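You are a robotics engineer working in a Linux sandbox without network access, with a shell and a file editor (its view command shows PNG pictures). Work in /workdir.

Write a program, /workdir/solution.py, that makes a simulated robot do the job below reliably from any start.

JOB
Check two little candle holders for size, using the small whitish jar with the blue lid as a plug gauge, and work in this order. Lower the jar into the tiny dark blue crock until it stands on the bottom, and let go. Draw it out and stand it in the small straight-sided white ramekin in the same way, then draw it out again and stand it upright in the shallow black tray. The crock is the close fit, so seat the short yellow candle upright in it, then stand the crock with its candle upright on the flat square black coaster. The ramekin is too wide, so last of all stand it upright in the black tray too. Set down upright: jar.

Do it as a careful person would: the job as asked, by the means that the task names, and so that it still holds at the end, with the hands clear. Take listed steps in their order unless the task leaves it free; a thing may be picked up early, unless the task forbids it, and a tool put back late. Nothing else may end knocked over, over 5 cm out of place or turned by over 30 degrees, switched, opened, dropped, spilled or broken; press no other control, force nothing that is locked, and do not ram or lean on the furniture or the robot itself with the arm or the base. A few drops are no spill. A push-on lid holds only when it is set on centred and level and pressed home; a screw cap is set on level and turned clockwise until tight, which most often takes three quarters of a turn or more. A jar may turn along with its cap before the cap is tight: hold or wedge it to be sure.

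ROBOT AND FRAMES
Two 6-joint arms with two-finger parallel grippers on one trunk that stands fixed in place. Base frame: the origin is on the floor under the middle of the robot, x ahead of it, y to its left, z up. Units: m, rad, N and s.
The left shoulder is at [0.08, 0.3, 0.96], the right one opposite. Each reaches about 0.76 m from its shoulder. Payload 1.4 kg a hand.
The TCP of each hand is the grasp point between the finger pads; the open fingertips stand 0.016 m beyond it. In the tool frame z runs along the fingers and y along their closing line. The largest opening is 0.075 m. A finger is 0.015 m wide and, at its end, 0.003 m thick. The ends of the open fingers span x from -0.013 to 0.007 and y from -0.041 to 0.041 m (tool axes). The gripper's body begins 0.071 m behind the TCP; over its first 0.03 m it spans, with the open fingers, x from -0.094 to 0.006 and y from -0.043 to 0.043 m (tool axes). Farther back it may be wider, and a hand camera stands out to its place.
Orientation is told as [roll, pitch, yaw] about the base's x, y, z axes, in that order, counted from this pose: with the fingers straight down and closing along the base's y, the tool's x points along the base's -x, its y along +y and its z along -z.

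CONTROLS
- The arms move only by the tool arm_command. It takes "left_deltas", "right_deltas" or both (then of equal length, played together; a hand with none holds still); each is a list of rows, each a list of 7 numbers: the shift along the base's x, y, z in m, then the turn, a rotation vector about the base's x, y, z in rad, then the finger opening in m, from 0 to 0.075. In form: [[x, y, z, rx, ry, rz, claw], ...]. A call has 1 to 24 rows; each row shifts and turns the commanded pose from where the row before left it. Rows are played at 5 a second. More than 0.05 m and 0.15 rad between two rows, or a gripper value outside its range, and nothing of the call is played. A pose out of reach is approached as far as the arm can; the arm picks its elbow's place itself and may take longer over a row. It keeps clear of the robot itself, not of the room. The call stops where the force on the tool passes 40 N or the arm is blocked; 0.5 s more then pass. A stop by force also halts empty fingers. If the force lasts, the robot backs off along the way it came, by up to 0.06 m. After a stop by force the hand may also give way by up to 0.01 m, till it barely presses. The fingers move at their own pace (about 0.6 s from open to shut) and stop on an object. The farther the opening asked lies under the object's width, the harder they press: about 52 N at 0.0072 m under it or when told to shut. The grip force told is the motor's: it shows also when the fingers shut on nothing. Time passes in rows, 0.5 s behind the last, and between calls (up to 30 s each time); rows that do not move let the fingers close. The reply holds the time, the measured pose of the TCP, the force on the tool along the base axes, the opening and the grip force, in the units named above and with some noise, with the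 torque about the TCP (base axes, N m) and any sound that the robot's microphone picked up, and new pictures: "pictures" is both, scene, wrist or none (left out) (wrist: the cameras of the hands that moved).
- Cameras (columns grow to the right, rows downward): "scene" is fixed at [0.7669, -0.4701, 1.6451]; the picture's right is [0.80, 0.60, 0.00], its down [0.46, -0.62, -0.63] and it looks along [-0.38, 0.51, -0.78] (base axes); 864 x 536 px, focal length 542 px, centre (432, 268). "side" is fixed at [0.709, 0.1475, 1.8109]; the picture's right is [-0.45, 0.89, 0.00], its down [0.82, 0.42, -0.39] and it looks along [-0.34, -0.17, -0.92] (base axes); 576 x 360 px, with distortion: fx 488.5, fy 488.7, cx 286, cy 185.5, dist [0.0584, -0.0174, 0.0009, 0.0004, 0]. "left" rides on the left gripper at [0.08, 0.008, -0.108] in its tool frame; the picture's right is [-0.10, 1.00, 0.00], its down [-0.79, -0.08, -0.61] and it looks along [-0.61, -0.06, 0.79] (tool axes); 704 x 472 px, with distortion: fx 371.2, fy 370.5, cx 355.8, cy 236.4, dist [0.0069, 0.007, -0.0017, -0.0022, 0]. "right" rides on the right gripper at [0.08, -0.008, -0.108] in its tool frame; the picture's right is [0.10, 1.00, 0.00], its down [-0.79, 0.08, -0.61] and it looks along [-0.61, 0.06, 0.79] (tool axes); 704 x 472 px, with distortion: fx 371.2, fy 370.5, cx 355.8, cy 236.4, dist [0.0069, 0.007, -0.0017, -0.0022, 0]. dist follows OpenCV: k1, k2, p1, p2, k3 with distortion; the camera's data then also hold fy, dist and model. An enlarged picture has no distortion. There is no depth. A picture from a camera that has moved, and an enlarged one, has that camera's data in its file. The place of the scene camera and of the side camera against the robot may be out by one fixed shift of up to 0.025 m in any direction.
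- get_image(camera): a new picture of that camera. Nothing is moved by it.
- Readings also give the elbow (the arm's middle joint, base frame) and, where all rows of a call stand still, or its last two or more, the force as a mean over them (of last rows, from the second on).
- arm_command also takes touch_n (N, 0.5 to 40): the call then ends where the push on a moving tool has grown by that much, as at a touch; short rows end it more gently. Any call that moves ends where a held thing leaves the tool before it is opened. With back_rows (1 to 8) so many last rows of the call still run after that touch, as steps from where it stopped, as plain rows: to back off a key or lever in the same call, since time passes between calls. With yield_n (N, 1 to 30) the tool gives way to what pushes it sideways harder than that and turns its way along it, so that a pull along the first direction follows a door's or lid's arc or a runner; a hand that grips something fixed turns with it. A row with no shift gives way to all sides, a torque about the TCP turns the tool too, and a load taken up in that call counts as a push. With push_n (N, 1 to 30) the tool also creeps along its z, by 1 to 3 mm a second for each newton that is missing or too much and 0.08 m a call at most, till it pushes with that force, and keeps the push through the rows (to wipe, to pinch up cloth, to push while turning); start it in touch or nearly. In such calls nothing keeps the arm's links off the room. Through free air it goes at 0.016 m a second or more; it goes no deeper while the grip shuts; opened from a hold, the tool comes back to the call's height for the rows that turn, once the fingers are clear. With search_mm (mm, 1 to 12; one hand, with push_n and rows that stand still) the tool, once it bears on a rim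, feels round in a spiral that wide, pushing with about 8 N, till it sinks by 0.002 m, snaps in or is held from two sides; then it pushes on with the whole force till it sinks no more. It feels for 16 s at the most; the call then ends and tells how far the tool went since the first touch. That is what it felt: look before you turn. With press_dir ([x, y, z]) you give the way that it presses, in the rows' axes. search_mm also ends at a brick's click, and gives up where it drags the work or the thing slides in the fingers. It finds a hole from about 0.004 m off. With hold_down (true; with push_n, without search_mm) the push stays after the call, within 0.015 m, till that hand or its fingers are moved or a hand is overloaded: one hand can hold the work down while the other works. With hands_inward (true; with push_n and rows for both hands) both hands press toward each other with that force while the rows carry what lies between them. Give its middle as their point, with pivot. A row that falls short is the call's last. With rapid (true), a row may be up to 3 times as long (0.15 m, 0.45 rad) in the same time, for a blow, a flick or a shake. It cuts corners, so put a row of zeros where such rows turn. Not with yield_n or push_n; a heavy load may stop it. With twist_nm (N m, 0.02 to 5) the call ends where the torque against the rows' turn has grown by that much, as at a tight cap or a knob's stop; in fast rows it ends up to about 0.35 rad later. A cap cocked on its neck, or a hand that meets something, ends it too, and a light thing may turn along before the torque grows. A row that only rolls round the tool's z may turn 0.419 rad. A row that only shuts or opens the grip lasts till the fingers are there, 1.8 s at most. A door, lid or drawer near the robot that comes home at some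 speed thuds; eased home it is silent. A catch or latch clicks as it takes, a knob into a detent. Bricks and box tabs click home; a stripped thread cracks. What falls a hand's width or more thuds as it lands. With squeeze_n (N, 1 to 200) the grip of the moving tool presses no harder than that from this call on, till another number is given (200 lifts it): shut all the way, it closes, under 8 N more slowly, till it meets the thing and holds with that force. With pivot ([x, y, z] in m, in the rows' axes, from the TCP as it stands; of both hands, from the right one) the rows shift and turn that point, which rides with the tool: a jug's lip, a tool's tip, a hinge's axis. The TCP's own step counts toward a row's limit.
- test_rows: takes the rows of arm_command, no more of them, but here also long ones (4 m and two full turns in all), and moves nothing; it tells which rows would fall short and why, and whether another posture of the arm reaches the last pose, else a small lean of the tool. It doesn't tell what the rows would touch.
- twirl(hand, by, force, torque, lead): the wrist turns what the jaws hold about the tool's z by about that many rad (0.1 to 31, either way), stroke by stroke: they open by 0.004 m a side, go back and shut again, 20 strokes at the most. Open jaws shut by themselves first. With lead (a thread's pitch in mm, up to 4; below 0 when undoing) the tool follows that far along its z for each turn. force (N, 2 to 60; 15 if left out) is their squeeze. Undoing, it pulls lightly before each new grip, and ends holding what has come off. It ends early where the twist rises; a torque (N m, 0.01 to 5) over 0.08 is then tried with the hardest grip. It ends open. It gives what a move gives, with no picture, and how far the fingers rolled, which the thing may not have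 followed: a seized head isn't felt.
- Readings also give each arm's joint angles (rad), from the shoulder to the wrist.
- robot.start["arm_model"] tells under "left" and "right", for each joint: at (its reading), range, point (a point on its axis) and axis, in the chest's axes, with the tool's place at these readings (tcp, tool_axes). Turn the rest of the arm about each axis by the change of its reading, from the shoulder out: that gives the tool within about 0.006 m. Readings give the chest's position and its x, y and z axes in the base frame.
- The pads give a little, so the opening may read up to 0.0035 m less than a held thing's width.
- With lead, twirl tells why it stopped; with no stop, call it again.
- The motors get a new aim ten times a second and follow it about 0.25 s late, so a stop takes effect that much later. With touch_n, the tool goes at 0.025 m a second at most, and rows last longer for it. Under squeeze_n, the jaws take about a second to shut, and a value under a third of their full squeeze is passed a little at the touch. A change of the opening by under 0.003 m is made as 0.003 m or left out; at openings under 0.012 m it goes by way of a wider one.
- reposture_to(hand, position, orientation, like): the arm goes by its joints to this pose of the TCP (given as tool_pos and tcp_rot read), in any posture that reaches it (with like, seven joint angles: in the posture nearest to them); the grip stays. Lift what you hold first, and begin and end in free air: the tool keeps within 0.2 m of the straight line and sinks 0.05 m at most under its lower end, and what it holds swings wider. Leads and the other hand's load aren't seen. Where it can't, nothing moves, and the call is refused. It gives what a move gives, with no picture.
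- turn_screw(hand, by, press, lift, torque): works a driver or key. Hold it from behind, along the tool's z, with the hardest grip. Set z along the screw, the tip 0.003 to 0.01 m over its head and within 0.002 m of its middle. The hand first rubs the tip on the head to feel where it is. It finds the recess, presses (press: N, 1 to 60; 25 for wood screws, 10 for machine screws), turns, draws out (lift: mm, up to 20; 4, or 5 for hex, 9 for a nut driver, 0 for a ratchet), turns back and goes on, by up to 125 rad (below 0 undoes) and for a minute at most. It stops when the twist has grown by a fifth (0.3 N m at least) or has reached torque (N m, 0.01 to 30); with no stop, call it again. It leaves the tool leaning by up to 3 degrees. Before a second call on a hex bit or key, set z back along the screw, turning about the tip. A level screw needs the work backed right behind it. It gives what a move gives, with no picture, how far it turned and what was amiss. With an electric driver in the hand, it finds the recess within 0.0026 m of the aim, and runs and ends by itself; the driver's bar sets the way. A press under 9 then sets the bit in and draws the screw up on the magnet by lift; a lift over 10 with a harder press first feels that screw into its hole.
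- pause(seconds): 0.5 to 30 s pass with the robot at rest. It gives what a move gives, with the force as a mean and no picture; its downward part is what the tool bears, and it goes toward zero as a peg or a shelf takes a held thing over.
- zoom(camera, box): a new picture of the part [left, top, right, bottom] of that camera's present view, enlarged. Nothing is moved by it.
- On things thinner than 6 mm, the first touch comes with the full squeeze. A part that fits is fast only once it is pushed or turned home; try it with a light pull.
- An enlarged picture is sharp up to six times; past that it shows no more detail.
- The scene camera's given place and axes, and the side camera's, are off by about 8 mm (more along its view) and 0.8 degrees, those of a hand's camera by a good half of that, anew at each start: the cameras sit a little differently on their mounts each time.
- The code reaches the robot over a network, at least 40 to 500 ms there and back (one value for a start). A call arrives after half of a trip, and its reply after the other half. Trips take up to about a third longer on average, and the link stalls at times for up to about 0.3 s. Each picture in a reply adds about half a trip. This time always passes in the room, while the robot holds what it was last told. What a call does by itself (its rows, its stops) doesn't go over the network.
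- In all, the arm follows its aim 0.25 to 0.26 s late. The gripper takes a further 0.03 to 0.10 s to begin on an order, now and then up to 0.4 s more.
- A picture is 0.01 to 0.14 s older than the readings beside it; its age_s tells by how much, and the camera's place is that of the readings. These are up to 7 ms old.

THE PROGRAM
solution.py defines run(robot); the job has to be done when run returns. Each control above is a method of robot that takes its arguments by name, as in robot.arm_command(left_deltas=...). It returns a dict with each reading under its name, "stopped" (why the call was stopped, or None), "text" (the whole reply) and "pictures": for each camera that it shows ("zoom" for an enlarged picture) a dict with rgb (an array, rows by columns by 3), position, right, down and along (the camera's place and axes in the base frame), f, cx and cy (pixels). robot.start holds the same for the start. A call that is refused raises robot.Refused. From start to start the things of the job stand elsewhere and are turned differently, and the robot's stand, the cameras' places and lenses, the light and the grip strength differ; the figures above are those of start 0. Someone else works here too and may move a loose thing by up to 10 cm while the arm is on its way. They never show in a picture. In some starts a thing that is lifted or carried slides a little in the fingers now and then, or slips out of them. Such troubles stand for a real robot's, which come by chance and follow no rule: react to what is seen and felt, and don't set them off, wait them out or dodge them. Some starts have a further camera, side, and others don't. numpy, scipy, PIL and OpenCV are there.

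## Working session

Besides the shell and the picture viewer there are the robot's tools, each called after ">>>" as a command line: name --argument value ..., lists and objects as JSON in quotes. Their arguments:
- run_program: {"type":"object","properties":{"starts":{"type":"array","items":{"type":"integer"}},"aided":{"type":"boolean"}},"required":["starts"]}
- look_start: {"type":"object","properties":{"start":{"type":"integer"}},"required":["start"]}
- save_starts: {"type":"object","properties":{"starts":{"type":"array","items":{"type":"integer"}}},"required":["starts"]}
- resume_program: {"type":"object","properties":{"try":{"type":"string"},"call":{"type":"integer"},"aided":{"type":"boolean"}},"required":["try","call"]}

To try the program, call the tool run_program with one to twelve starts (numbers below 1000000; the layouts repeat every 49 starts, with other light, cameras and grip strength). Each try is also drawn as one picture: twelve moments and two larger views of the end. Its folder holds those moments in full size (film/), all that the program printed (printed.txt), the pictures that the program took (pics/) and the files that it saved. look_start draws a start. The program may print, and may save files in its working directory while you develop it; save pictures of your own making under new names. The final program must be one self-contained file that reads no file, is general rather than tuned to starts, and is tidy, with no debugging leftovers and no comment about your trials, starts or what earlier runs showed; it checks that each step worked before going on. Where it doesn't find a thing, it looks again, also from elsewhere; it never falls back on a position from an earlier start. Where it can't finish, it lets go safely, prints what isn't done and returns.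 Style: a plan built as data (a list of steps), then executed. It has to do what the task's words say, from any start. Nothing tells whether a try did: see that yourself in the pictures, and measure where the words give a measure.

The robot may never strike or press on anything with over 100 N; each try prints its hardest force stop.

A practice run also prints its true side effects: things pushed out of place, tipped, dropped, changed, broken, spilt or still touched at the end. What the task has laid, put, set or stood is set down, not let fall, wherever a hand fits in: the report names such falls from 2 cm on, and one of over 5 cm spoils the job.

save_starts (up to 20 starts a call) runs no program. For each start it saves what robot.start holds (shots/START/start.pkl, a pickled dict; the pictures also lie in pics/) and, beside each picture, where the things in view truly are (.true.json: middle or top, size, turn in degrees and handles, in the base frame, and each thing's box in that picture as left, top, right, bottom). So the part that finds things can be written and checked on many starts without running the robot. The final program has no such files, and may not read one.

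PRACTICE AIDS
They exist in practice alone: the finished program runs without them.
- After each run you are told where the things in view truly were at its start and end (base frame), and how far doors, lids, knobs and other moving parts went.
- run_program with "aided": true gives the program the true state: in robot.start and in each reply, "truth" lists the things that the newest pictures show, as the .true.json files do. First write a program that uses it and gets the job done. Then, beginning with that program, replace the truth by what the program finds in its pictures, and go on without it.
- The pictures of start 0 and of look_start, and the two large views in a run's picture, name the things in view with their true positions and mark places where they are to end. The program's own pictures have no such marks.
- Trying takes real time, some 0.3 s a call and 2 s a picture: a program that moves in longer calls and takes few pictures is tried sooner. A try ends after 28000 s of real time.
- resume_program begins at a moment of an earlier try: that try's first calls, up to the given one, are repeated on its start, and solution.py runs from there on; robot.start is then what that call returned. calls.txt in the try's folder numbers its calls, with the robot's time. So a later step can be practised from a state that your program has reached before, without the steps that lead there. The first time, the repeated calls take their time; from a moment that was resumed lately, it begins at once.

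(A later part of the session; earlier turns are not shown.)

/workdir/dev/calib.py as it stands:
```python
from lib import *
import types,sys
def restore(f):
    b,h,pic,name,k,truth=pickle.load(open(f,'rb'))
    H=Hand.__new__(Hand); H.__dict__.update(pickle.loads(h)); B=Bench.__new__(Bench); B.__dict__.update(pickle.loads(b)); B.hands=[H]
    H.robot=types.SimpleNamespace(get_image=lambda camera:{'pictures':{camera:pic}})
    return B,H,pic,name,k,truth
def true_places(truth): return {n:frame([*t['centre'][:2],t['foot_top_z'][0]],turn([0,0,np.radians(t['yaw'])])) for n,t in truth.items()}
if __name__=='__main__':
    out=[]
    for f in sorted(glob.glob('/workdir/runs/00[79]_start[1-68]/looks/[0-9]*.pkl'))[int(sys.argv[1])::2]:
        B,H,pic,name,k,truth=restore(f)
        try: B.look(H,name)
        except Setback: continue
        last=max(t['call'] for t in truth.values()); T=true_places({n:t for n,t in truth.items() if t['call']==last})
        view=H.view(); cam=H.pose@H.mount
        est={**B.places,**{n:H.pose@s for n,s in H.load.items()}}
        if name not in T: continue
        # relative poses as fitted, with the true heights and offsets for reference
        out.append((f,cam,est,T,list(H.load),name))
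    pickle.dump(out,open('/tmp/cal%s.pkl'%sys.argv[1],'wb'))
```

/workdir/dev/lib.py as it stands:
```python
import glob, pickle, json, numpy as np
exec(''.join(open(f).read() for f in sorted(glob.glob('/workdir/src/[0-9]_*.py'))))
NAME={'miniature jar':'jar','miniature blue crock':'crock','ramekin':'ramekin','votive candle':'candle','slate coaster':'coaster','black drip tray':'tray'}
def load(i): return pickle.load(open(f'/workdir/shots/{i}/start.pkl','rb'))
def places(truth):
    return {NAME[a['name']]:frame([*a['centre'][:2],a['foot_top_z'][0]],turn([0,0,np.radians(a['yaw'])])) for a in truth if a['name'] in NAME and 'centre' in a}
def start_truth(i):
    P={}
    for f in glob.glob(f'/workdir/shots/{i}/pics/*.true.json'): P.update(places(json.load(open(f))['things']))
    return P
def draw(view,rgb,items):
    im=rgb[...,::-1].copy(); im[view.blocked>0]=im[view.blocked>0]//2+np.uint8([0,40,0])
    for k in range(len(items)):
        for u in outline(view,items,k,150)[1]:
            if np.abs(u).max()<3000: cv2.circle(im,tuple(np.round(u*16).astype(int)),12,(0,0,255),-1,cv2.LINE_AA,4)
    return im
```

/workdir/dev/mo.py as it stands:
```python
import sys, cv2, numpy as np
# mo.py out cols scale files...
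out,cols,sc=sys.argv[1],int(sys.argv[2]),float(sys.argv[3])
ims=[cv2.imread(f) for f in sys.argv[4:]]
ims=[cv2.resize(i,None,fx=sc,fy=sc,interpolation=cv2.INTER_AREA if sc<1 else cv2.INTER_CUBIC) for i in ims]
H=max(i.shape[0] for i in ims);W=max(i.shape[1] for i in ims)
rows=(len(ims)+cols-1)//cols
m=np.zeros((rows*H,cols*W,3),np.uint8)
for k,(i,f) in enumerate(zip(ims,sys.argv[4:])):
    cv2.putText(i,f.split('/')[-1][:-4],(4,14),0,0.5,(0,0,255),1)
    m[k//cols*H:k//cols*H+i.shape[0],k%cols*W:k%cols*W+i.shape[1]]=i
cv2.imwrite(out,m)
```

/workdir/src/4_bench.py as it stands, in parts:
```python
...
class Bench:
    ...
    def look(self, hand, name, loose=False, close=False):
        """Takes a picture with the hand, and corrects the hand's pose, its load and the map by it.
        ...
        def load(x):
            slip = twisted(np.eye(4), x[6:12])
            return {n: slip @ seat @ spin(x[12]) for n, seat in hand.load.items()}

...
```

```bash
cd /workdir/runs; awk '/c106 /,/c135 /' 009_start8/dbg.txt | cut -c1-200; awk '/c228 /,/c236 /' 009_start8/dbg.txt | cut -c1-200; python - <<'EOF'
import pickle
for d,cs in (('009_start7',(80,81)),('009_start8',(86,87,88))):
    f=open(d+'/moves.pkl','rb'); pickle.load(f)
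    while 1:
        try: c,h,rows,o,r=pickle.load(f)
        except EOFError: break
        if c in cs: print(d,c,r.get('sound'),[l for l in r['text'].split('\n') if not l.startswith(('left_','right_','chest'))],r[h+'_moment'])
EOF
```

```text
  c106 t191 r n6 d[0.0 0.0 0.0] got[0.2 -0.1 -0.2] F[1 0 1] o39.1 g30 
  c107 t192 r n2 d[-0.2 -0.0 15.0] got[-4.6 -0.1 4.6] F[-14 -3 -4] o39.1 g31 
  c108 t193 r n2 d[4.3 0.1 15.2] got[2.6 -1.6 9.3] F[-11 -2 -4] o39.1 g31 
  c109 t194 r n2 d[1.6 1.7 15.1] got[3.0 1.3 18.9] F[-6 -1 -3] o39.1 g31 
  c110 t195 r n2 d[-1.6 0.3 15.0] got[-0.7 0.5 17.3] F[-11 -2 -5] o39.1 g31 
  c111 t196 r n2 d[-1.1 -0.2 14.9] got[-1.9 0.8 19.5] F[0 -1 -1] o39.1 g31 
  c112 t201 r n20 d[-204.1 186.1 -17.9] got[-202.1 184.7 -28.9] F[5 3 0] o39.1 g30 
W14 c113 unseen [] moved [] maperr ram[8 3] cro[12 -1] can[7 2] tra[6 3] coa[8 -2]
L20 c114 r ramekin: jar 0.36/0.7 ram 0.50/0.2 can 0.27/0.5 tra 0.91/0.7 | jump[-2.4 -0.4 -3.9][-0.7 0.8 0.4] slip[0.1 0.1 -0.7] lean3.6 rel[-69.7 -59.6 65.5] true[-71 -61 62] 0.5s 
  c115 t203 r n5 d[39.0 34.5 3.1] got[37.1 31.8 10.4] F[-6 -7 -4] o37.2 g30 
  c116 t204 r n2 d[8.4 8.4 -6.8] got[9.8 8.8 -4.5] F[4 2 0] o37.2 g30 
  c117 t205 r n1 d[-1.4 -0.4 -2.3] got[-0.2 0.5 -0.4] F[2 1 -0] o37.2 g31 
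  c118 t206 r n1 d[-1.2 -0.9 -1.9] got[-1.9 -0.3 -5.8] F[2 1 1] o37.2 g30 
  c119 t207 r n1 d[0.8 -0.6 3.9] got[0.4 -0.7 -0.2] F[1 0 -0] o37.2 g31 
L21 c120 r ramekin: jar 0.43/0.7 ram 0.75/0.5 tra 0.86/0.6 | jump[2.5 1.8 -2.9][0.2 -0.1 -0.3] slip[0.8 0.4 -1.5] lean0.2 rel[-23.2 -18.3 61.0] true[-24 -19 61] 0.4s 
  c121 t209 r n2 d[16.7 13.4 -0.4] got[16.2 13.2 4.5] F[-8 -6 -3] o37.2 g30 
  c122 t210 r n1 d[7.6 5.0 -5.3] got[7.3 5.5 -5.0] F[-9 -7 -4] o37.2 g30 
L22 c123 r ramekin: jar 0.39/0.7 ram 0.98/0.2 tra 0.75/0.6 | jump[0.4 0.4 0.4][-0.0 -0.1 -0.0] slip[0.8 -0.3 -1.3] lean0.2 rel[-0.8 -1.2 60.7] true[0 0 60] 0.4s 
  c124 t212 r n1 d[0.6 0.8 -9.7] got[1.6 0.9 -4.1] F[4 4 2] o37.2 g30 
  c125 t213 r n2 d[0.0 1.0 -13.6] got[-1.2 0.3 -16.5] F[-4 -3 -1] o37.2 g30 
  c126 t214 r n1 d[1.2 0.7 2.8] got[0.9 0.9 1.3] F[-8 -6 -3] o37.2 g30 
L23 c127 r ramekin: jar 0.51/0.5 ram 0.91/0.6 tra 0.94/0.6 | jump[1.3 0.5 -0.1][0.0 0.0 -0.1] slip[-0.2 -0.0 -0.5] lean0.1 rel[1.5 0.3 41.7] true[2 1 41] 0.4s 
  c128 t215 r n3 d[-1.3 -0.2 -8.8] got[-0.5 -0.8 -8.1] F[2 1 2] o37.2 g31 
  c129 t216 r n2 d[0.0 0.0 -6.0] got[1.0 -0.5 -3.3] F[2 2 1] o37.2 g30 
  c130 t217 r n2 d[0.0 0.0 -6.0] got[0.5 2.5 -0.2] F[2 1 3] o37.2 g31 
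  c131 t218 r n1 d[0.0 0.0 4.0] got[0.2 -0.3 0.3] F[-2 -2 -1] o37.2 g30 
  c132 t220 r n4 d[0.0 0.0 0.0] got[0.5 1.1 1.4] F[2 2 2] o74.9 g0 
  c133 t222 r n7 d[-42.9 -37.3 42.7] got[-42.1 -35.3 35.0] F[6 6 2] o74.9 g0 
L24 c134 r jar: ram 0.95/0.6 tra 0.90/0.8 jar 0.86/0.8 | jump[-1.0 1.0 -1.3][-0.1 0.1 -0.1] z5.5 lean0.5 0.3s 
MOVE left jar > tray [-65 12 0] tilt 40 effort 0.2
  c135 t229 r n24 d[-195.7 -408.2 -0.7] got[-194.4 -408.4 1.6] F[2 -1 -1] o74.9 g0 
L42 c228 r crock: cro 0.88/1.0 can 0.85/0.3 | jump[1.0 0.5 -0.0][0.0 0.0 -0.1] 0.3s 
  c229 t356 r n6 d[0.0 0.0 0.0] got[0.9 -1.1 0.5] F[-3 -0 -1] o54.7 g31 
  c230 t357 r n2 d[-0.2 -0.1 15.0] got[-5.0 -1.3 1.5] F[-4 0 -3] o54.7 g31 
  c231 t358 r n2 d[4.8 1.2 15.3] got[3.9 0.3 12.1] F[-12 -2 -3] o54.7 g31 
  c232 t359 r n1 d[0.9 0.9 5.4] got[0.7 2.0 5.3] F[3 1 0] o54.7 g32 
  c233 t365 r n20 d[-93.9 -152.4 11.4] got[-91.2 -149.6 4.7] F[5 -0 -1] o54.0 g31 
W20 c234 unseen [] moved [] maperr ram[8 2] tra[8 4] coa[9 -4] jar[11 3]
L43 c235 r coaster: cro 0.86/0.7 can 0.73/0.4 coa 0.67/0.7 | jump[1.0 -0.9 -1.8][-0.3 -0.1 -0.2] slip[-0.0 -0.1 -0.1] lean0.2 rel[-56.4 1.3 48.1] true[-56 -3 47] 0.4s 
  c236 t367 r n2 d[23.4 -0.9 -2.4] got[22.6 -2.4 8.7] F[-2 1 -1] o54.0 g31 
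009_start7 80 None ['time_s: 115.0', "left joints allow a turn about the tool's z of: [2.094, -1.92]"] [-0.04, -0.1, 0.04]
009_start7 81 None ['time_s: 120.5', "left joints allow a turn about the tool's z of: [2.094, -1.92]", 'stopped in row 20 (left hand): the held thing left the tool; the commanded pose is now the measured one'] [0.0, -0.01, -0.05]
009_start8 86 None ['time_s: 155.2', "right joints allow a turn about the tool's z of: [2.094, -1.92]"] [0.02, -0.15, -0.01]
009_start8 87 None ['time_s: 156.2', "right joints allow a turn about the tool's z of: [2.094, -1.92]"] [0.01, 0.0, 0.02]
009_start8 88 None ['time_s: 157.0', "right joints allow a turn about the tool's z of: [2.094, -1.92]", 'stopped in row 1 (right hand): the held thing left the tool; the commanded pose is now the measured one'] [0.03, -0.11, -0.04]
```

```bash
cd /workdir; R=runs; python dev/mo.py /tmp/m.png 3 0.85 $R/009_start8/looks/{019,020,021,022,023}.jpg $R/009_start6/looks/022.jpg
```

```text
(no output)
```

View /tmp/m.png

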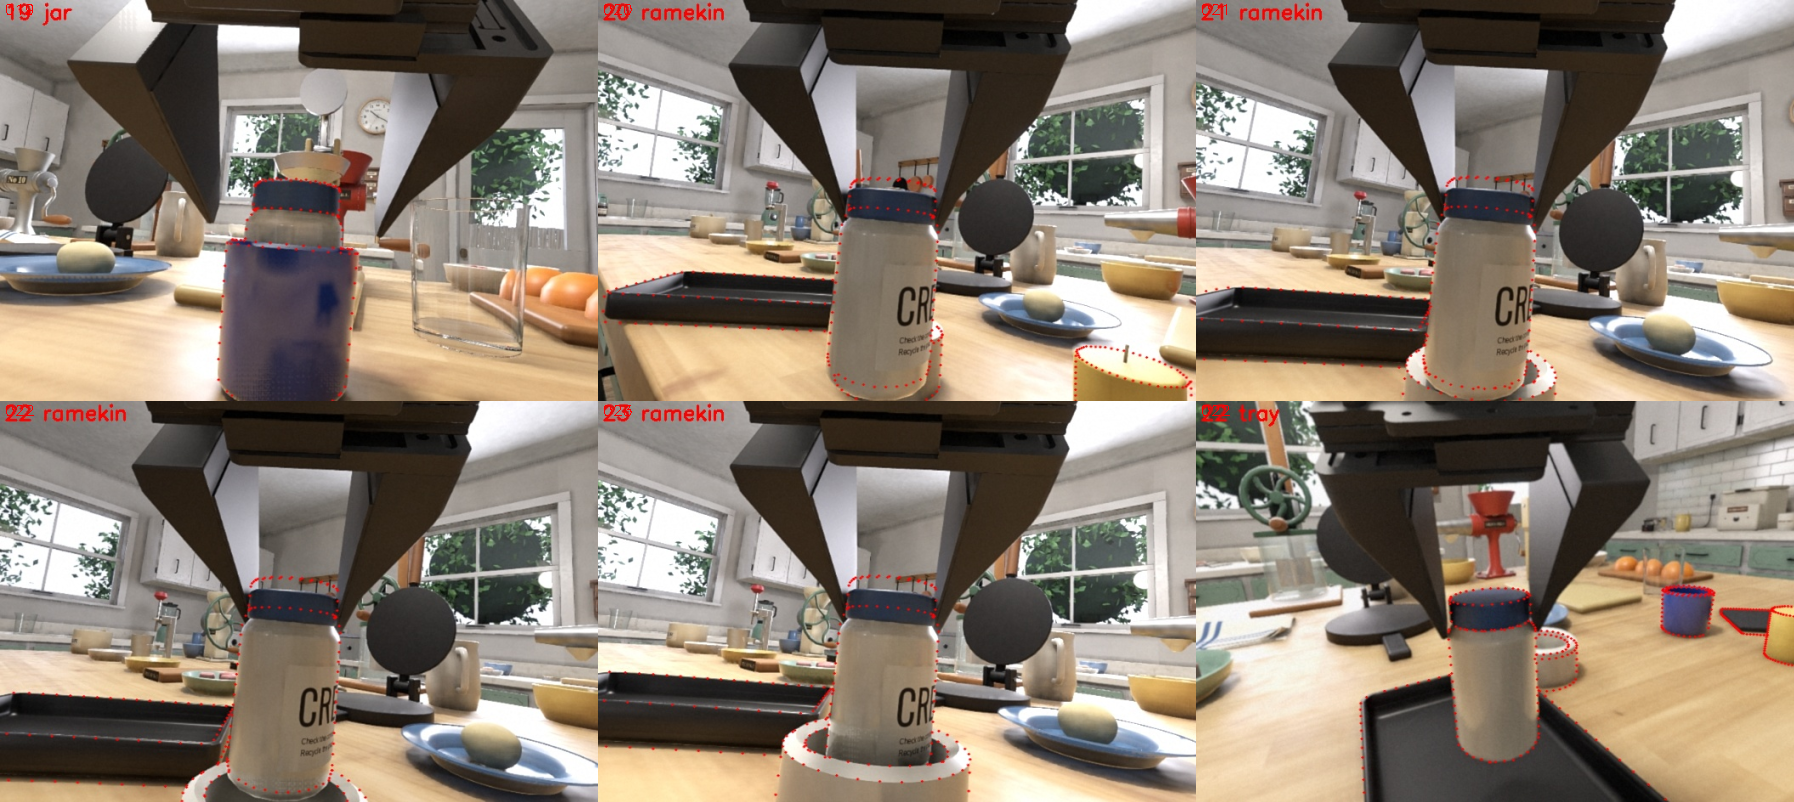

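```bash
cd /workdir/dev; cat > d1.py <<'EOF'
import lib
from calib import *
f=sys.argv[1]
B,H,pic,name,k,truth=restore(f)
om=lib.match; of=lib.fit; os_=lib.slide
def m(view,items,k):
    r=om(view,items,k); print('  match',k,np.round(r,2)); lib.last=(view,items); return r
def ft(view,scene,wanted,sigma,reaches,start=None):
    r=of(view,scene,wanted,sigma,reaches,start); print('fit',list(wanted),reaches,np.round(start[:13]/sigma[:13],1),'->',np.round(r[0][:13]/sigma[:13],1)); return r
def sl(*a):
    r=os_(*a); print('slide',a[3],a[4],np.round(np.array(r)*1000,1).tolist()); return r
lib.match=m; lib.fit=ft; lib.slide=sl
try: B.look(H,name,**k)
except Setback as e: print(e)
cv2.imwrite('/tmp/d.png',cv2.resize(draw(lib.last[0],pic['rgb'],lib.last[1])[::-1,::-1],None,fx=2,fy=2))
EOF
python d1.py ../runs/009_start8/looks/020.pkl; python d1.py ../runs/009_start8/looks/022.pkl | head -12
```

```text
slide 0.07510204906013959 [-0.05  0.    0.05] [[0.7, -4.4, 0.0], [0.2, -3.9, 6.8], [-0.2, -4.0, -6.8]]
fit [0] (8, 5, 3, 2) [0. 0. 0. 0. 0. 0. 0. 0. 0. 0. 0. 0. 0.] -> [ 0.   0.   0.   0.   0.   0.   0.1  0.3 -0.3 -0.1 -0.2  0.1 -0.2]
fit [0] (8, 5, 3, 2) [-0.   0.   0.   0.   0.   0.   0.9  0.3  0.7 -0.1  0.   0.1  0. ] -> [ 0.   0.   0.   0.   0.   0.   1.1  0.2 -0.1 -0.1 -0.6  0.2 -0.1]
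fit [0] (8, 5, 3, 2) [-0.   0.   0.   0.   0.   0.  -0.1  0.2  1.7 -0.1 -0.7  0.1  0. ] -> [ 0.   0.   0.   0.   0.   0.   1.1  0.3 -0.  -0.2 -0.7  0.3 -0.3]
fit [0] (8, 5, 3, 2) [-0.  -0.   0.   0.   0.   0.   1.6 -0.7 -0.5  0.2  0.7 -0.3  0. ] -> [ 0.   0.   0.   0.   0.   0.   1.1  0.2 -0.1 -0.1 -0.6  0.1 -0.1]
  match 0 [0.41 0.75 0.41]
  match 0 [0.74 0.77 0.74]
  match 0 [0.72 0.78 0.72]
  match 0 [0.73 0.76 0.73]
slide 0.09951500548080612 [-0.05  0.    0.05] [[-1.2, 9.2, 0.0], [-2.1, 4.2, 10.7], [-0.3, 13.2, -10.7]]
fit [1] (8, 5, 3, 2) [ 0.   0.   0.   0.   0.   0.   1.1  0.2 -0.1 -0.1 -0.6  0.2 -0.1] -> [ 0.   0.1 -0.  -0.  -0.   0.   0.   0.   0.   0.   0.   0.   0. ]
fit [1] (8, 5, 3, 2) [ 0.1  0.2 -1.5 -0.1  0.2  0.   1.1  0.2 -0.1 -0.1 -0.6  0.2 -0.1] -> [-0.7 -0.3 -0.7 -0.3  0.2  0.1  0.   0.   0.   0.   0.   0.   0. ]
fit [1] (8, 5, 3, 2) [-1.1 -0.7 -0.6 -0.2  0.3  0.   1.1  0.2 -0.1 -0.1 -0.6  0.2 -0.1] -> [-0.6 -0.2 -0.8 -0.3  0.2  0.1  0.   0.   0.   0.   0.   0.   0. ]
fit [1] (8, 5, 3, 2) [ 1.3  1.2 -2.3  0.   0.   0.   1.1  0.2 -0.1 -0.1 -0.6  0.2 -0.1] -> [-0.6 -0.3 -0.8 -0.3  0.1  0.1  0.   0.   0.   0.   0.   0.   0. ]
  match 1 [0.45 0.19 0.45]
  match 1 [0.68 0.25 0.68]
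  match 1 [0.7  0.26 0.7 ]
  match 1 [0.65 0.24 0.65]
fit [0, 1, 2, 3] (8, 5, 3) [-0.6 -0.2 -0.8 -0.3  0.2  0.1  0.   0.   0.   0.   0.   0.   0. ] -> [-0.7 -0.1 -0.8 -1.   0.5  0.3  0.1  0.3 -0.4 -0.1 -0.2  0.1 -0.2]
  match 2 [0.65 0.55 0.84]
  match 3 [0.75 0.72 0.75]
fit [0, 1, 2, 3] (3, 2, 2) [-0.7 -0.1 -0.8 -1.   0.5  0.3  0.1  0.3 -0.4 -0.1 -0.2  0.1 -0.2] -> [-0.7 -0.2 -0.8 -1.   0.5  0.3  0.1  0.3 -0.3 -0.1 -0.2  0.1 -0.2]
  match 0 [0.41 0.75 0.41]
  match 1 [0.77 0.25 0.77]
  match 2 [0.65 0.55 0.84]
  match 3 [0.81 0.72 0.81]
slide 0.07630289787430022 [-0.05  0.    0.05] [[0.0, -4.3, 0.0], [0.9, -5.3, 6.7], [1.2, -5.3, -6.7]]
fit [0] (8, 5, 3, 2) [0. 0. 0. 0. 0. 0. 0. 0. 0. 0. 0. 0. 0.] -> [ 0.   0.   0.   0.   0.   0.   0.2 -0.2 -0.  -0.1  0.   0.2 -0.1]
fit [0] (8, 5, 3, 2) [ 0.  -0.   0.   0.   0.   0.   0.9 -0.3  0.6  0.1 -0.  -0.1  0. ] -> [ 0.   0.   0.   0.   0.   0.   1.   0.   0.2 -0.1 -0.9  0.2 -0.3]
fit [0] (8, 5, 3, 2) [-0.   0.   0.   0.   0.   0.   0.2  0.8  1.9 -0.2 -0.7  0.3  0. ] -> [ 0.   0.   0.   0.   0.   0.   0.6  0.5  0.9 -0.2 -0.9  0.3  0.2]
fit [0] (8, 5, 3, 2) [ 0.  -0.   0.   0.   0.   0.   1.9  0.3 -0.3 -0.1  0.6  0.1  0. ] -> [ 0.   0.   0.   0.   0.   0.   1.   0.   0.3 -0.2 -0.7  0.3 -0.2]
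  match 0 [0.46 0.73 0.46]
  match 0 [0.84 0.71 0.84]
  match 0 [0.67 0.78 0.67]
  match 0 [0.82 0.71 0.82]
slide 0.07739875018240684 [-0.05  0.    0.05] [[0.7, -2.7, 0.0], [1.8, -5.9, 6.2], [-0.4, 0.1, -6.2]]
fit [1] (8, 5, 3, 2) [ 0.   0.   0.   0.   0.   0.   1.   0.   0.2 -0.1 -0.9  0.2 -0.3] -> [ 0.2  0.3  0.9  0.1 -0.1  0.   0.   0.   0.   0.   0.   0.   0. ]
fit [1] (8, 5, 3, 2) [ 0.  -0.1  1.4 -0.   0.  -0.   1.   0.   0.2 -0.1 -0.9  0.2 -0.3] -> [ 0.1 -0.   1.5 -0.1 -0.1 -0.   0.   0.   0.   0.   0.   0.   0. ]
```

```bash
cd /workdir; cat > dev/replay.py <<'EOF'
import pickle,sys,numpy as np
d,a,b,sq,dz=sys.argv[1],int(sys.argv[2]),int(sys.argv[3]),float(sys.argv[4]),float(sys.argv[5])
f=open('/workdir/runs/%s/moves.pkl'%d,'rb'); pickle.load(f); M=[]
while 1:
    try: c,h,rows,o,r=pickle.load(f)
    except EOFError: break
    if a<=c<=b:
        if 'squeeze_n' in o: o['squeeze_n']=sq
        if c==a and dz: M.append((h,[[0,0,dz,0,0,0,0.075]],{}))
        for k in range(0,len(rows),7 if len(rows)>7 else 24): M.append((h,np.round(rows[k:k+7],5).tolist(),o))
open('/workdir/solution.py','w').write('''M=%r
def run(robot):
    for h,rows,o in M+[(M[-1][0],[[0,0,0,0,0,0,0]]*10,{})]:
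        r=robot.arm_command(**{h+'_deltas':rows},**o); print(r['time_s'],r[h+'_tool_pos'],r[h+'_opening'],r[h+'_grip_force'],r['stopped'])
    robot.get_image(camera=h)
'''%M)
EOF
python dev/replay.py 009_start7 74 81 200 0
```

```text
(no output)
```

>>> resume_program --try "009_start7" --call 73

```text
start 7: the program ran to its end; ended at 122 s after 12 calls; force stops 0; side effects: miniature jar was dropped, not set down; miniature jar was let fall 7 cm into its place; picture: runs/010_start7/film.png
truly, at the start (base frame, m): miniature jar middle [0.508, -0.015, 0.917], turned 158.0 degrees; blue pot top [0.597, -0.039, 0.886], turned -142.0 degrees; ramekin top [0.61, 0.1, 0.888], turned -108.0 degrees; black drip tray middle [0.54, 0.349, 0.892], turned -9.0 degrees; votive candle middle [0.476, -0.151, 0.905], turned 80.0 degrees; miniature blue crock middle [0.597, -0.039, 0.908], turned -142.0 degrees; slate coaster middle [0.576, -0.344, 0.884], turned -38.0 degrees; ramekin middle [0.61, 0.1, 0.897], turned -108.0 degrees; canning table right drawer middle [0.606, -0.193, 0.743], slid to 0.0 (shut 0.0, open 0.36); canning table middle drawer middle [0.606, 0.4, 0.743], slid to 0.0 (shut 0.0, open 0.36)
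truly, at the end (base frame, m): miniature jar middle [0.489, 0.071, 0.901], turned 112.0 degrees; blue pot top [0.602, -0.037, 0.886], turned -142.0 degrees; ramekin top [0.626, 0.101, 0.888], turned -106.0 degrees; black drip tray middle [0.54, 0.349, 0.892], turned -9.0 degrees; votive candle middle [0.476, -0.151, 0.905], turned 80.0 degrees; miniature blue crock middle [0.602, -0.037, 0.908], turned -142.0 degrees; slate coaster middle [0.576, -0.344, 0.884], turned -38.0 degrees; ramekin middle [0.626, 0.101, 0.897], turned -106.0 degrees; masa dough ball middle [0.762, 0.016, 0.902]; dough plate middle [0.76, 0.015, 0.892], turned -90.0 degrees; tortilla press middle [0.861, 0.2, 0.907], turned -90.0 degrees; half-frozen pork cube middle [0.76, 0.414, 0.898], turned -90.0 degrees; half-frozen pork cube middle [0.737, 0.453, 0.898], turned 150.0 degrees; pork dish middle [0.76, 0.44, 0.895], turned -90.0 degrees; half-frozen pork cube middle [0.783, 0.453, 0.898], turned 30.0 degrees
truly, parts that move: canning table right drawer slides from 0 (shut) to 360 (open) mm: 0 at the start, 0 to 0 on the way, 0 at the end; canning table middle drawer slides from 0 (shut) to 360 (open) mm: 0 at the start, 0 to 0 on the way, 0 at the end; citrus press lever turns from 0 (shut) to 85 (open) degrees: 0 at the start, 0 to 0 on the way, 0 at the end
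107.4 [0.6036, -0.0324, 0.9515] 0.0386 57.8 None
108.4 [0.6004, -0.0303, 0.9544] 0.0386 57.8 None
109.4 [0.6027, -0.0323, 0.9652] 0.0386 58.5 None
110.4 [0.6037, -0.0327, 0.9719] 0.0386 57.6 None
111.4 [0.6045, -0.0336, 0.9824] 0.0386 57.9 None
112.3 [0.6046, -0.0334, 0.9942] 0.0386 57.9 None
113.3 [0.6057, -0.0331, 1.0182] 0.0386 57.5 None
115.3 [0.5787, 0.0221, 1.0234] 0.0386 57.6 None
117.3 [0.5669, 0.0747, 1.0149] 0.0386 58.1 None
119.2 [0.5507, 0.1131, 1.0168] 0.0 44.4 stopped in row 5 (left hand): the held thing left the tool; the commanded pose is now the measured one
121.8 [0.5507, 0.1131, 1.0169] 0.0 44.6 None
```

```bash
cd /workdir; python dev/replay.py 009_start7 74 81 200 -0.006
```

```text
(no output)
```

>>> resume_program --try "009_start7" --call 73

```text
start 7: the program ran to its end; ended at 122 s after 13 calls; force stops 0; side effects: miniature jar is still touched; picture: runs/011_start7/film.png
truly, at the start (base frame, m): miniature jar middle [0.508, -0.015, 0.917], turned 158.0 degrees; blue pot top [0.597, -0.039, 0.886], turned -142.0 degrees; ramekin top [0.61, 0.1, 0.888], turned -108.0 degrees; black drip tray middle [0.54, 0.349, 0.892], turned -9.0 degrees; votive candle middle [0.476, -0.151, 0.905], turned 80.0 degrees; miniature blue crock middle [0.597, -0.039, 0.908], turned -142.0 degrees; slate coaster middle [0.576, -0.344, 0.884], turned -38.0 degrees; ramekin middle [0.61, 0.1, 0.897], turned -108.0 degrees; canning table right drawer middle [0.606, -0.193, 0.743], slid to 0.0 (shut 0.0, open 0.36); canning table middle drawer middle [0.606, 0.4, 0.743], slid to 0.0 (shut 0.0, open 0.36)
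truly, at the end (base frame, m): miniature jar middle [0.539, 0.124, 0.977], turned 157.0 degrees; blue pot top [0.602, -0.037, 0.886], turned -142.0 degrees; ramekin top [0.61, 0.1, 0.888], turned -108.0 degrees; black drip tray middle [0.54, 0.349, 0.892], turned -9.0 degrees; votive candle middle [0.476, -0.151, 0.905], turned 80.0 degrees; miniature blue crock middle [0.602, -0.037, 0.908], turned -142.0 degrees; slate coaster middle [0.576, -0.344, 0.884], turned -38.0 degrees; ramekin middle [0.61, 0.1, 0.897], turned -108.0 degrees; masa dough ball middle [0.762, 0.016, 0.902]; dough plate middle [0.76, 0.015, 0.892], turned -90.0 degrees; tortilla press middle [0.861, 0.2, 0.907], turned -90.0 degrees; half-frozen pork cube middle [0.76, 0.414, 0.898], turned -90.0 degrees; half-frozen pork cube middle [0.737, 0.453, 0.898], turned 150.0 degrees; pork dish middle [0.76, 0.44, 0.895], turned -90.0 degrees; half-frozen pork cube middle [0.783, 0.453, 0.898], turned 30.0 degrees
truly, parts that move: canning table right drawer slides from 0 (shut) to 360 (open) mm: 0 at the start, 0 to 0 on the way, 0 at the end; canning table middle drawer slides from 0 (shut) to 360 (open) mm: 0 at the start, 0 to 0 on the way, 0 at the end; citrus press lever turns from 0 (shut) to 85 (open) degrees: 0 at the start, 0 to 0 on the way, 0 at the end
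106.0 [0.6042, -0.0328, 0.9459] 0.075 0.1 None
108.0 [0.6042, -0.0327, 0.9461] 0.0409 57.6 None
109.0 [0.6012, -0.0313, 0.9483] 0.0409 58.1 None
110.0 [0.6028, -0.032, 0.9552] 0.0409 58.2 None
111.0 [0.6037, -0.0332, 0.9623] 0.0409 58.3 None
111.9 [0.6045, -0.0332, 0.972] 0.0409 58.3 None
112.9 [0.6047, -0.0334, 0.9905] 0.0409 57.6 None
113.9 [0.6048, -0.0318, 1.0126] 0.0409 57.7 None
115.9 [0.5787, 0.0223, 1.0181] 0.0409 58.2 None
117.9 [0.5671, 0.0752, 1.0115] 0.0409 58.0 None
119.6 [0.5402, 0.126, 0.9982] 0.0409 58.3 None
122.2 [0.5404, 0.1263, 0.9982] 0.0409 57.4 None
```

```bash
cd /workdir; python dev/replay.py 009_start8 85 88 200 -0.005
```

```text
(no output)
```

>>> resume_program --try "009_start8" --call 84

```text
start 8: the program ran to its end; ended at 161 s after 7 calls; force stops 0; side effects: none; picture: runs/012_start8/film.png
truly, at the start (base frame, m): miniature jar middle [0.501, 0.039, 0.917], turned 24.0 degrees; blue pot top [0.702, -0.154, 0.886], turned -85.0 degrees; ramekin top [0.642, 0.108, 0.888], turned 63.0 degrees; black drip tray middle [0.56, 0.295, 0.892], turned -41.0 degrees; votive candle middle [0.585, -0.044, 0.905], turned -97.0 degrees; miniature blue crock middle [0.702, -0.154, 0.908], turned -85.0 degrees; slate coaster middle [0.665, -0.301, 0.884], turned -33.0 degrees; ramekin middle [0.642, 0.108, 0.897], turned 63.0 degrees; canning table middle drawer middle [0.656, 0.45, 0.743], slid to 0.0 (shut 0.0, open 0.36); canning table right drawer middle [0.656, -0.143, 0.743], slid to 0.0 (shut 0.0, open 0.36); juice glass middle [0.81, -0.25, 0.925], turned -90.0 degrees; half-frozen pork cube middle [0.787, 0.503, 0.898], turned 150.0 degrees; half-frozen pork cube middle [0.81, 0.464, 0.898],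 turned -90.0 degrees
truly, at the end (base frame, m): miniature jar middle [0.703, -0.156, 0.923], turned -6.0 degrees; blue pot top [0.703, -0.156, 0.886], turned -85.0 degrees; ramekin top [0.568, 0.086, 0.888], turned 63.0 degrees; black drip tray middle [0.56, 0.295, 0.892], turned -41.0 degrees; votive candle middle [0.585, -0.044, 0.905], turned -97.0 degrees; miniature blue crock middle [0.703, -0.156, 0.908], turned -85.0 degrees; slate coaster middle [0.665, -0.301, 0.884], turned -33.0 degrees; ramekin middle [0.568, 0.086, 0.897], turned 63.0 degrees; juice glass middle [0.81, -0.25, 0.925], turned -90.0 degrees; canning table right drawer middle [0.656, -0.143, 0.743], slid to 0.0 (shut 0.0, open 0.36); masa dough ball middle [0.812, 0.066, 0.902]; dough plate middle [0.81, 0.065, 0.892], turned -90.0 degrees; citrus press middle [0.93, -0.11, 0.984], turned -90.0 degrees; orange half middle [0.88, -0.39, 0.91], turned -90.0 degrees; orange half middle [0.952, -0.39, 0.91], turned -90.0 degrees; fruit board middle [0.95, -0.39, 0.887], turned 0.0 degrees
truly, parts that move: canning table middle drawer slides from 0 (shut) to 360 (open) mm: 0 at the start, 0 to 0 on the way, 0 at the end; canning table right drawer slides from 0 (shut) to 360 (open) mm: 0 at the start, 0 to 0 on the way, 0 at the end; citrus press lever turns from 0 (shut) to 85 (open) degrees: 0 at the start, 0 to 0 on the way, 0 at the end
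152.0 [0.7037, -0.1542, 0.9716] 0.0749 0.1 None
154.0 [0.7029, -0.1544, 0.9675] 0.0399 53.3 None
155.0 [0.6991, -0.1556, 0.9721] 0.0399 53.1 None
156.8 [0.7062, -0.1528, 0.9924] 0.0 39.7 stopped in row 2 (right hand): the held thing left the tool; the commanded pose is now the measured one
157.8 [0.7041, -0.1533, 1.0075] 0.0 39.9 None
160.5 [0.7041, -0.1533, 1.008] 0.0 39.2 None
```

```bash
cd /workdir; cat > solution.py <<'EOF'
def run(robot):
    def c(dz,o,n=1,**k): return robot.arm_command(left_deltas=[[0,0,dz/n,0,0,0,o]]*n,**k)
    c(-0.008,0.07,2)
    for k in range(16):
        r=c(0,0,5,squeeze_n=200); print(k,r['left_tool_pos'],r['left_tcp_rot'],r['left_opening'],r['left_grip_force'])
        if r['left_opening']<0.02: break
        c(0,0.062,3); c(0.003,0.062,2)
EOF
```

```text
(no output)
```

>>> resume_program --try "009_start7" --call 73

```text
start 7: the program ran to its end; ended at 158 s after 38 calls; force stops 0; side effects: none; picture: runs/013_start7/film.png
truly, at the start (base frame, m): miniature jar middle [0.508, -0.015, 0.917], turned 158.0 degrees; blue pot top [0.597, -0.039, 0.886], turned -142.0 degrees; ramekin top [0.61, 0.1, 0.888], turned -108.0 degrees; black drip tray middle [0.54, 0.349, 0.892], turned -9.0 degrees; votive candle middle [0.476, -0.151, 0.905], turned 80.0 degrees; miniature blue crock middle [0.597, -0.039, 0.908], turned -142.0 degrees; slate coaster middle [0.576, -0.344, 0.884], turned -38.0 degrees; ramekin middle [0.61, 0.1, 0.897], turned -108.0 degrees; canning table right drawer middle [0.606, -0.193, 0.743], slid to 0.0 (shut 0.0, open 0.36); canning table middle drawer middle [0.606, 0.4, 0.743], slid to 0.0 (shut 0.0, open 0.36)
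truly, at the end (base frame, m): miniature jar middle [0.601, -0.035, 0.923], turned 154.0 degrees; blue pot top [0.601, -0.036, 0.886], turned -143.0 degrees; ramekin top [0.61, 0.1, 0.888], turned -108.0 degrees; black drip tray middle [0.54, 0.349, 0.892], turned -9.0 degrees; votive candle middle [0.476, -0.151, 0.905], turned 80.0 degrees; miniature blue crock middle [0.601, -0.036, 0.908], turned -143.0 degrees; slate coaster middle [0.576, -0.344, 0.884], turned -38.0 degrees; ramekin middle [0.61, 0.1, 0.897], turned -108.0 degrees; masa dough ball middle [0.762, 0.016, 0.902]; dough plate middle [0.76, 0.015, 0.892], turned -90.0 degrees; juice glass middle [0.76, -0.3, 0.925], turned -90.0 degrees; citrus press middle [0.88, -0.16, 0.984], turned -90.0 degrees; tortilla press middle [0.861, 0.2, 0.907], turned -90.0 degrees; citrus press lever middle [0.962, -0.16, 1.188], turned to 0.0 degrees (shut 0.0, open 85.0)
truly, parts that move: canning table right drawer slides from 0 (shut) to 360 (open) mm: 0 at the start, 0 to 0 on the way, 0 at the end; canning table middle drawer slides from 0 (shut) to 360 (open) mm: 0 at the start, 0 to 0 on the way, 0 at the end; citrus press lever turns from 0 (shut) to 85 (open) degrees: 0 at the start, 0 to 0 on the way, 0 at the end
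0 [0.605, -0.0335, 0.9476] [-0.159, -1.007, -0.378] 0.0398 58.0
1 [0.605, -0.0334, 0.9475] [-0.161, -1.007, -0.378] 0.04 57.9
2 [0.6038, -0.0329, 0.9476] [-0.161, -0.995, -0.38] 0.0403 57.7
3 [0.604, -0.0326, 0.9481] [-0.161, -0.996, -0.381] 0.0398 58.1
4 [0.6044, -0.0328, 0.9498] [-0.163, -0.997, -0.379] 0.0389 58.1
5 [0.6031, -0.0324, 0.9508] [-0.161, -0.988, -0.38] 0.0389 57.7
6 [0.604, -0.0324, 0.9529] [-0.162, -0.99, -0.379] 0.0381 58.1
7 [0.6035, -0.0322, 0.9549] [-0.162, -0.984, -0.379] 0.0372 58.2
8 [0.6034, -0.0325, 0.9602] [-0.163, -0.983, -0.381] 0.0361 57.6
9 [0.6046, -0.0335, 0.9636] [-0.166, -0.991, -0.377] 0.035 57.7
10 [0.6044, -0.033, 0.9653] [-0.166, -0.988, -0.377] 0.0342 58.1
11 [0.6046, -0.0329, 0.9656] [-0.166, -0.99, -0.375] 0.0339 58.0
12 [0.6066, -0.0336, 0.9722] [-0.162, -1.002, -0.379] 0.0 44.9
```

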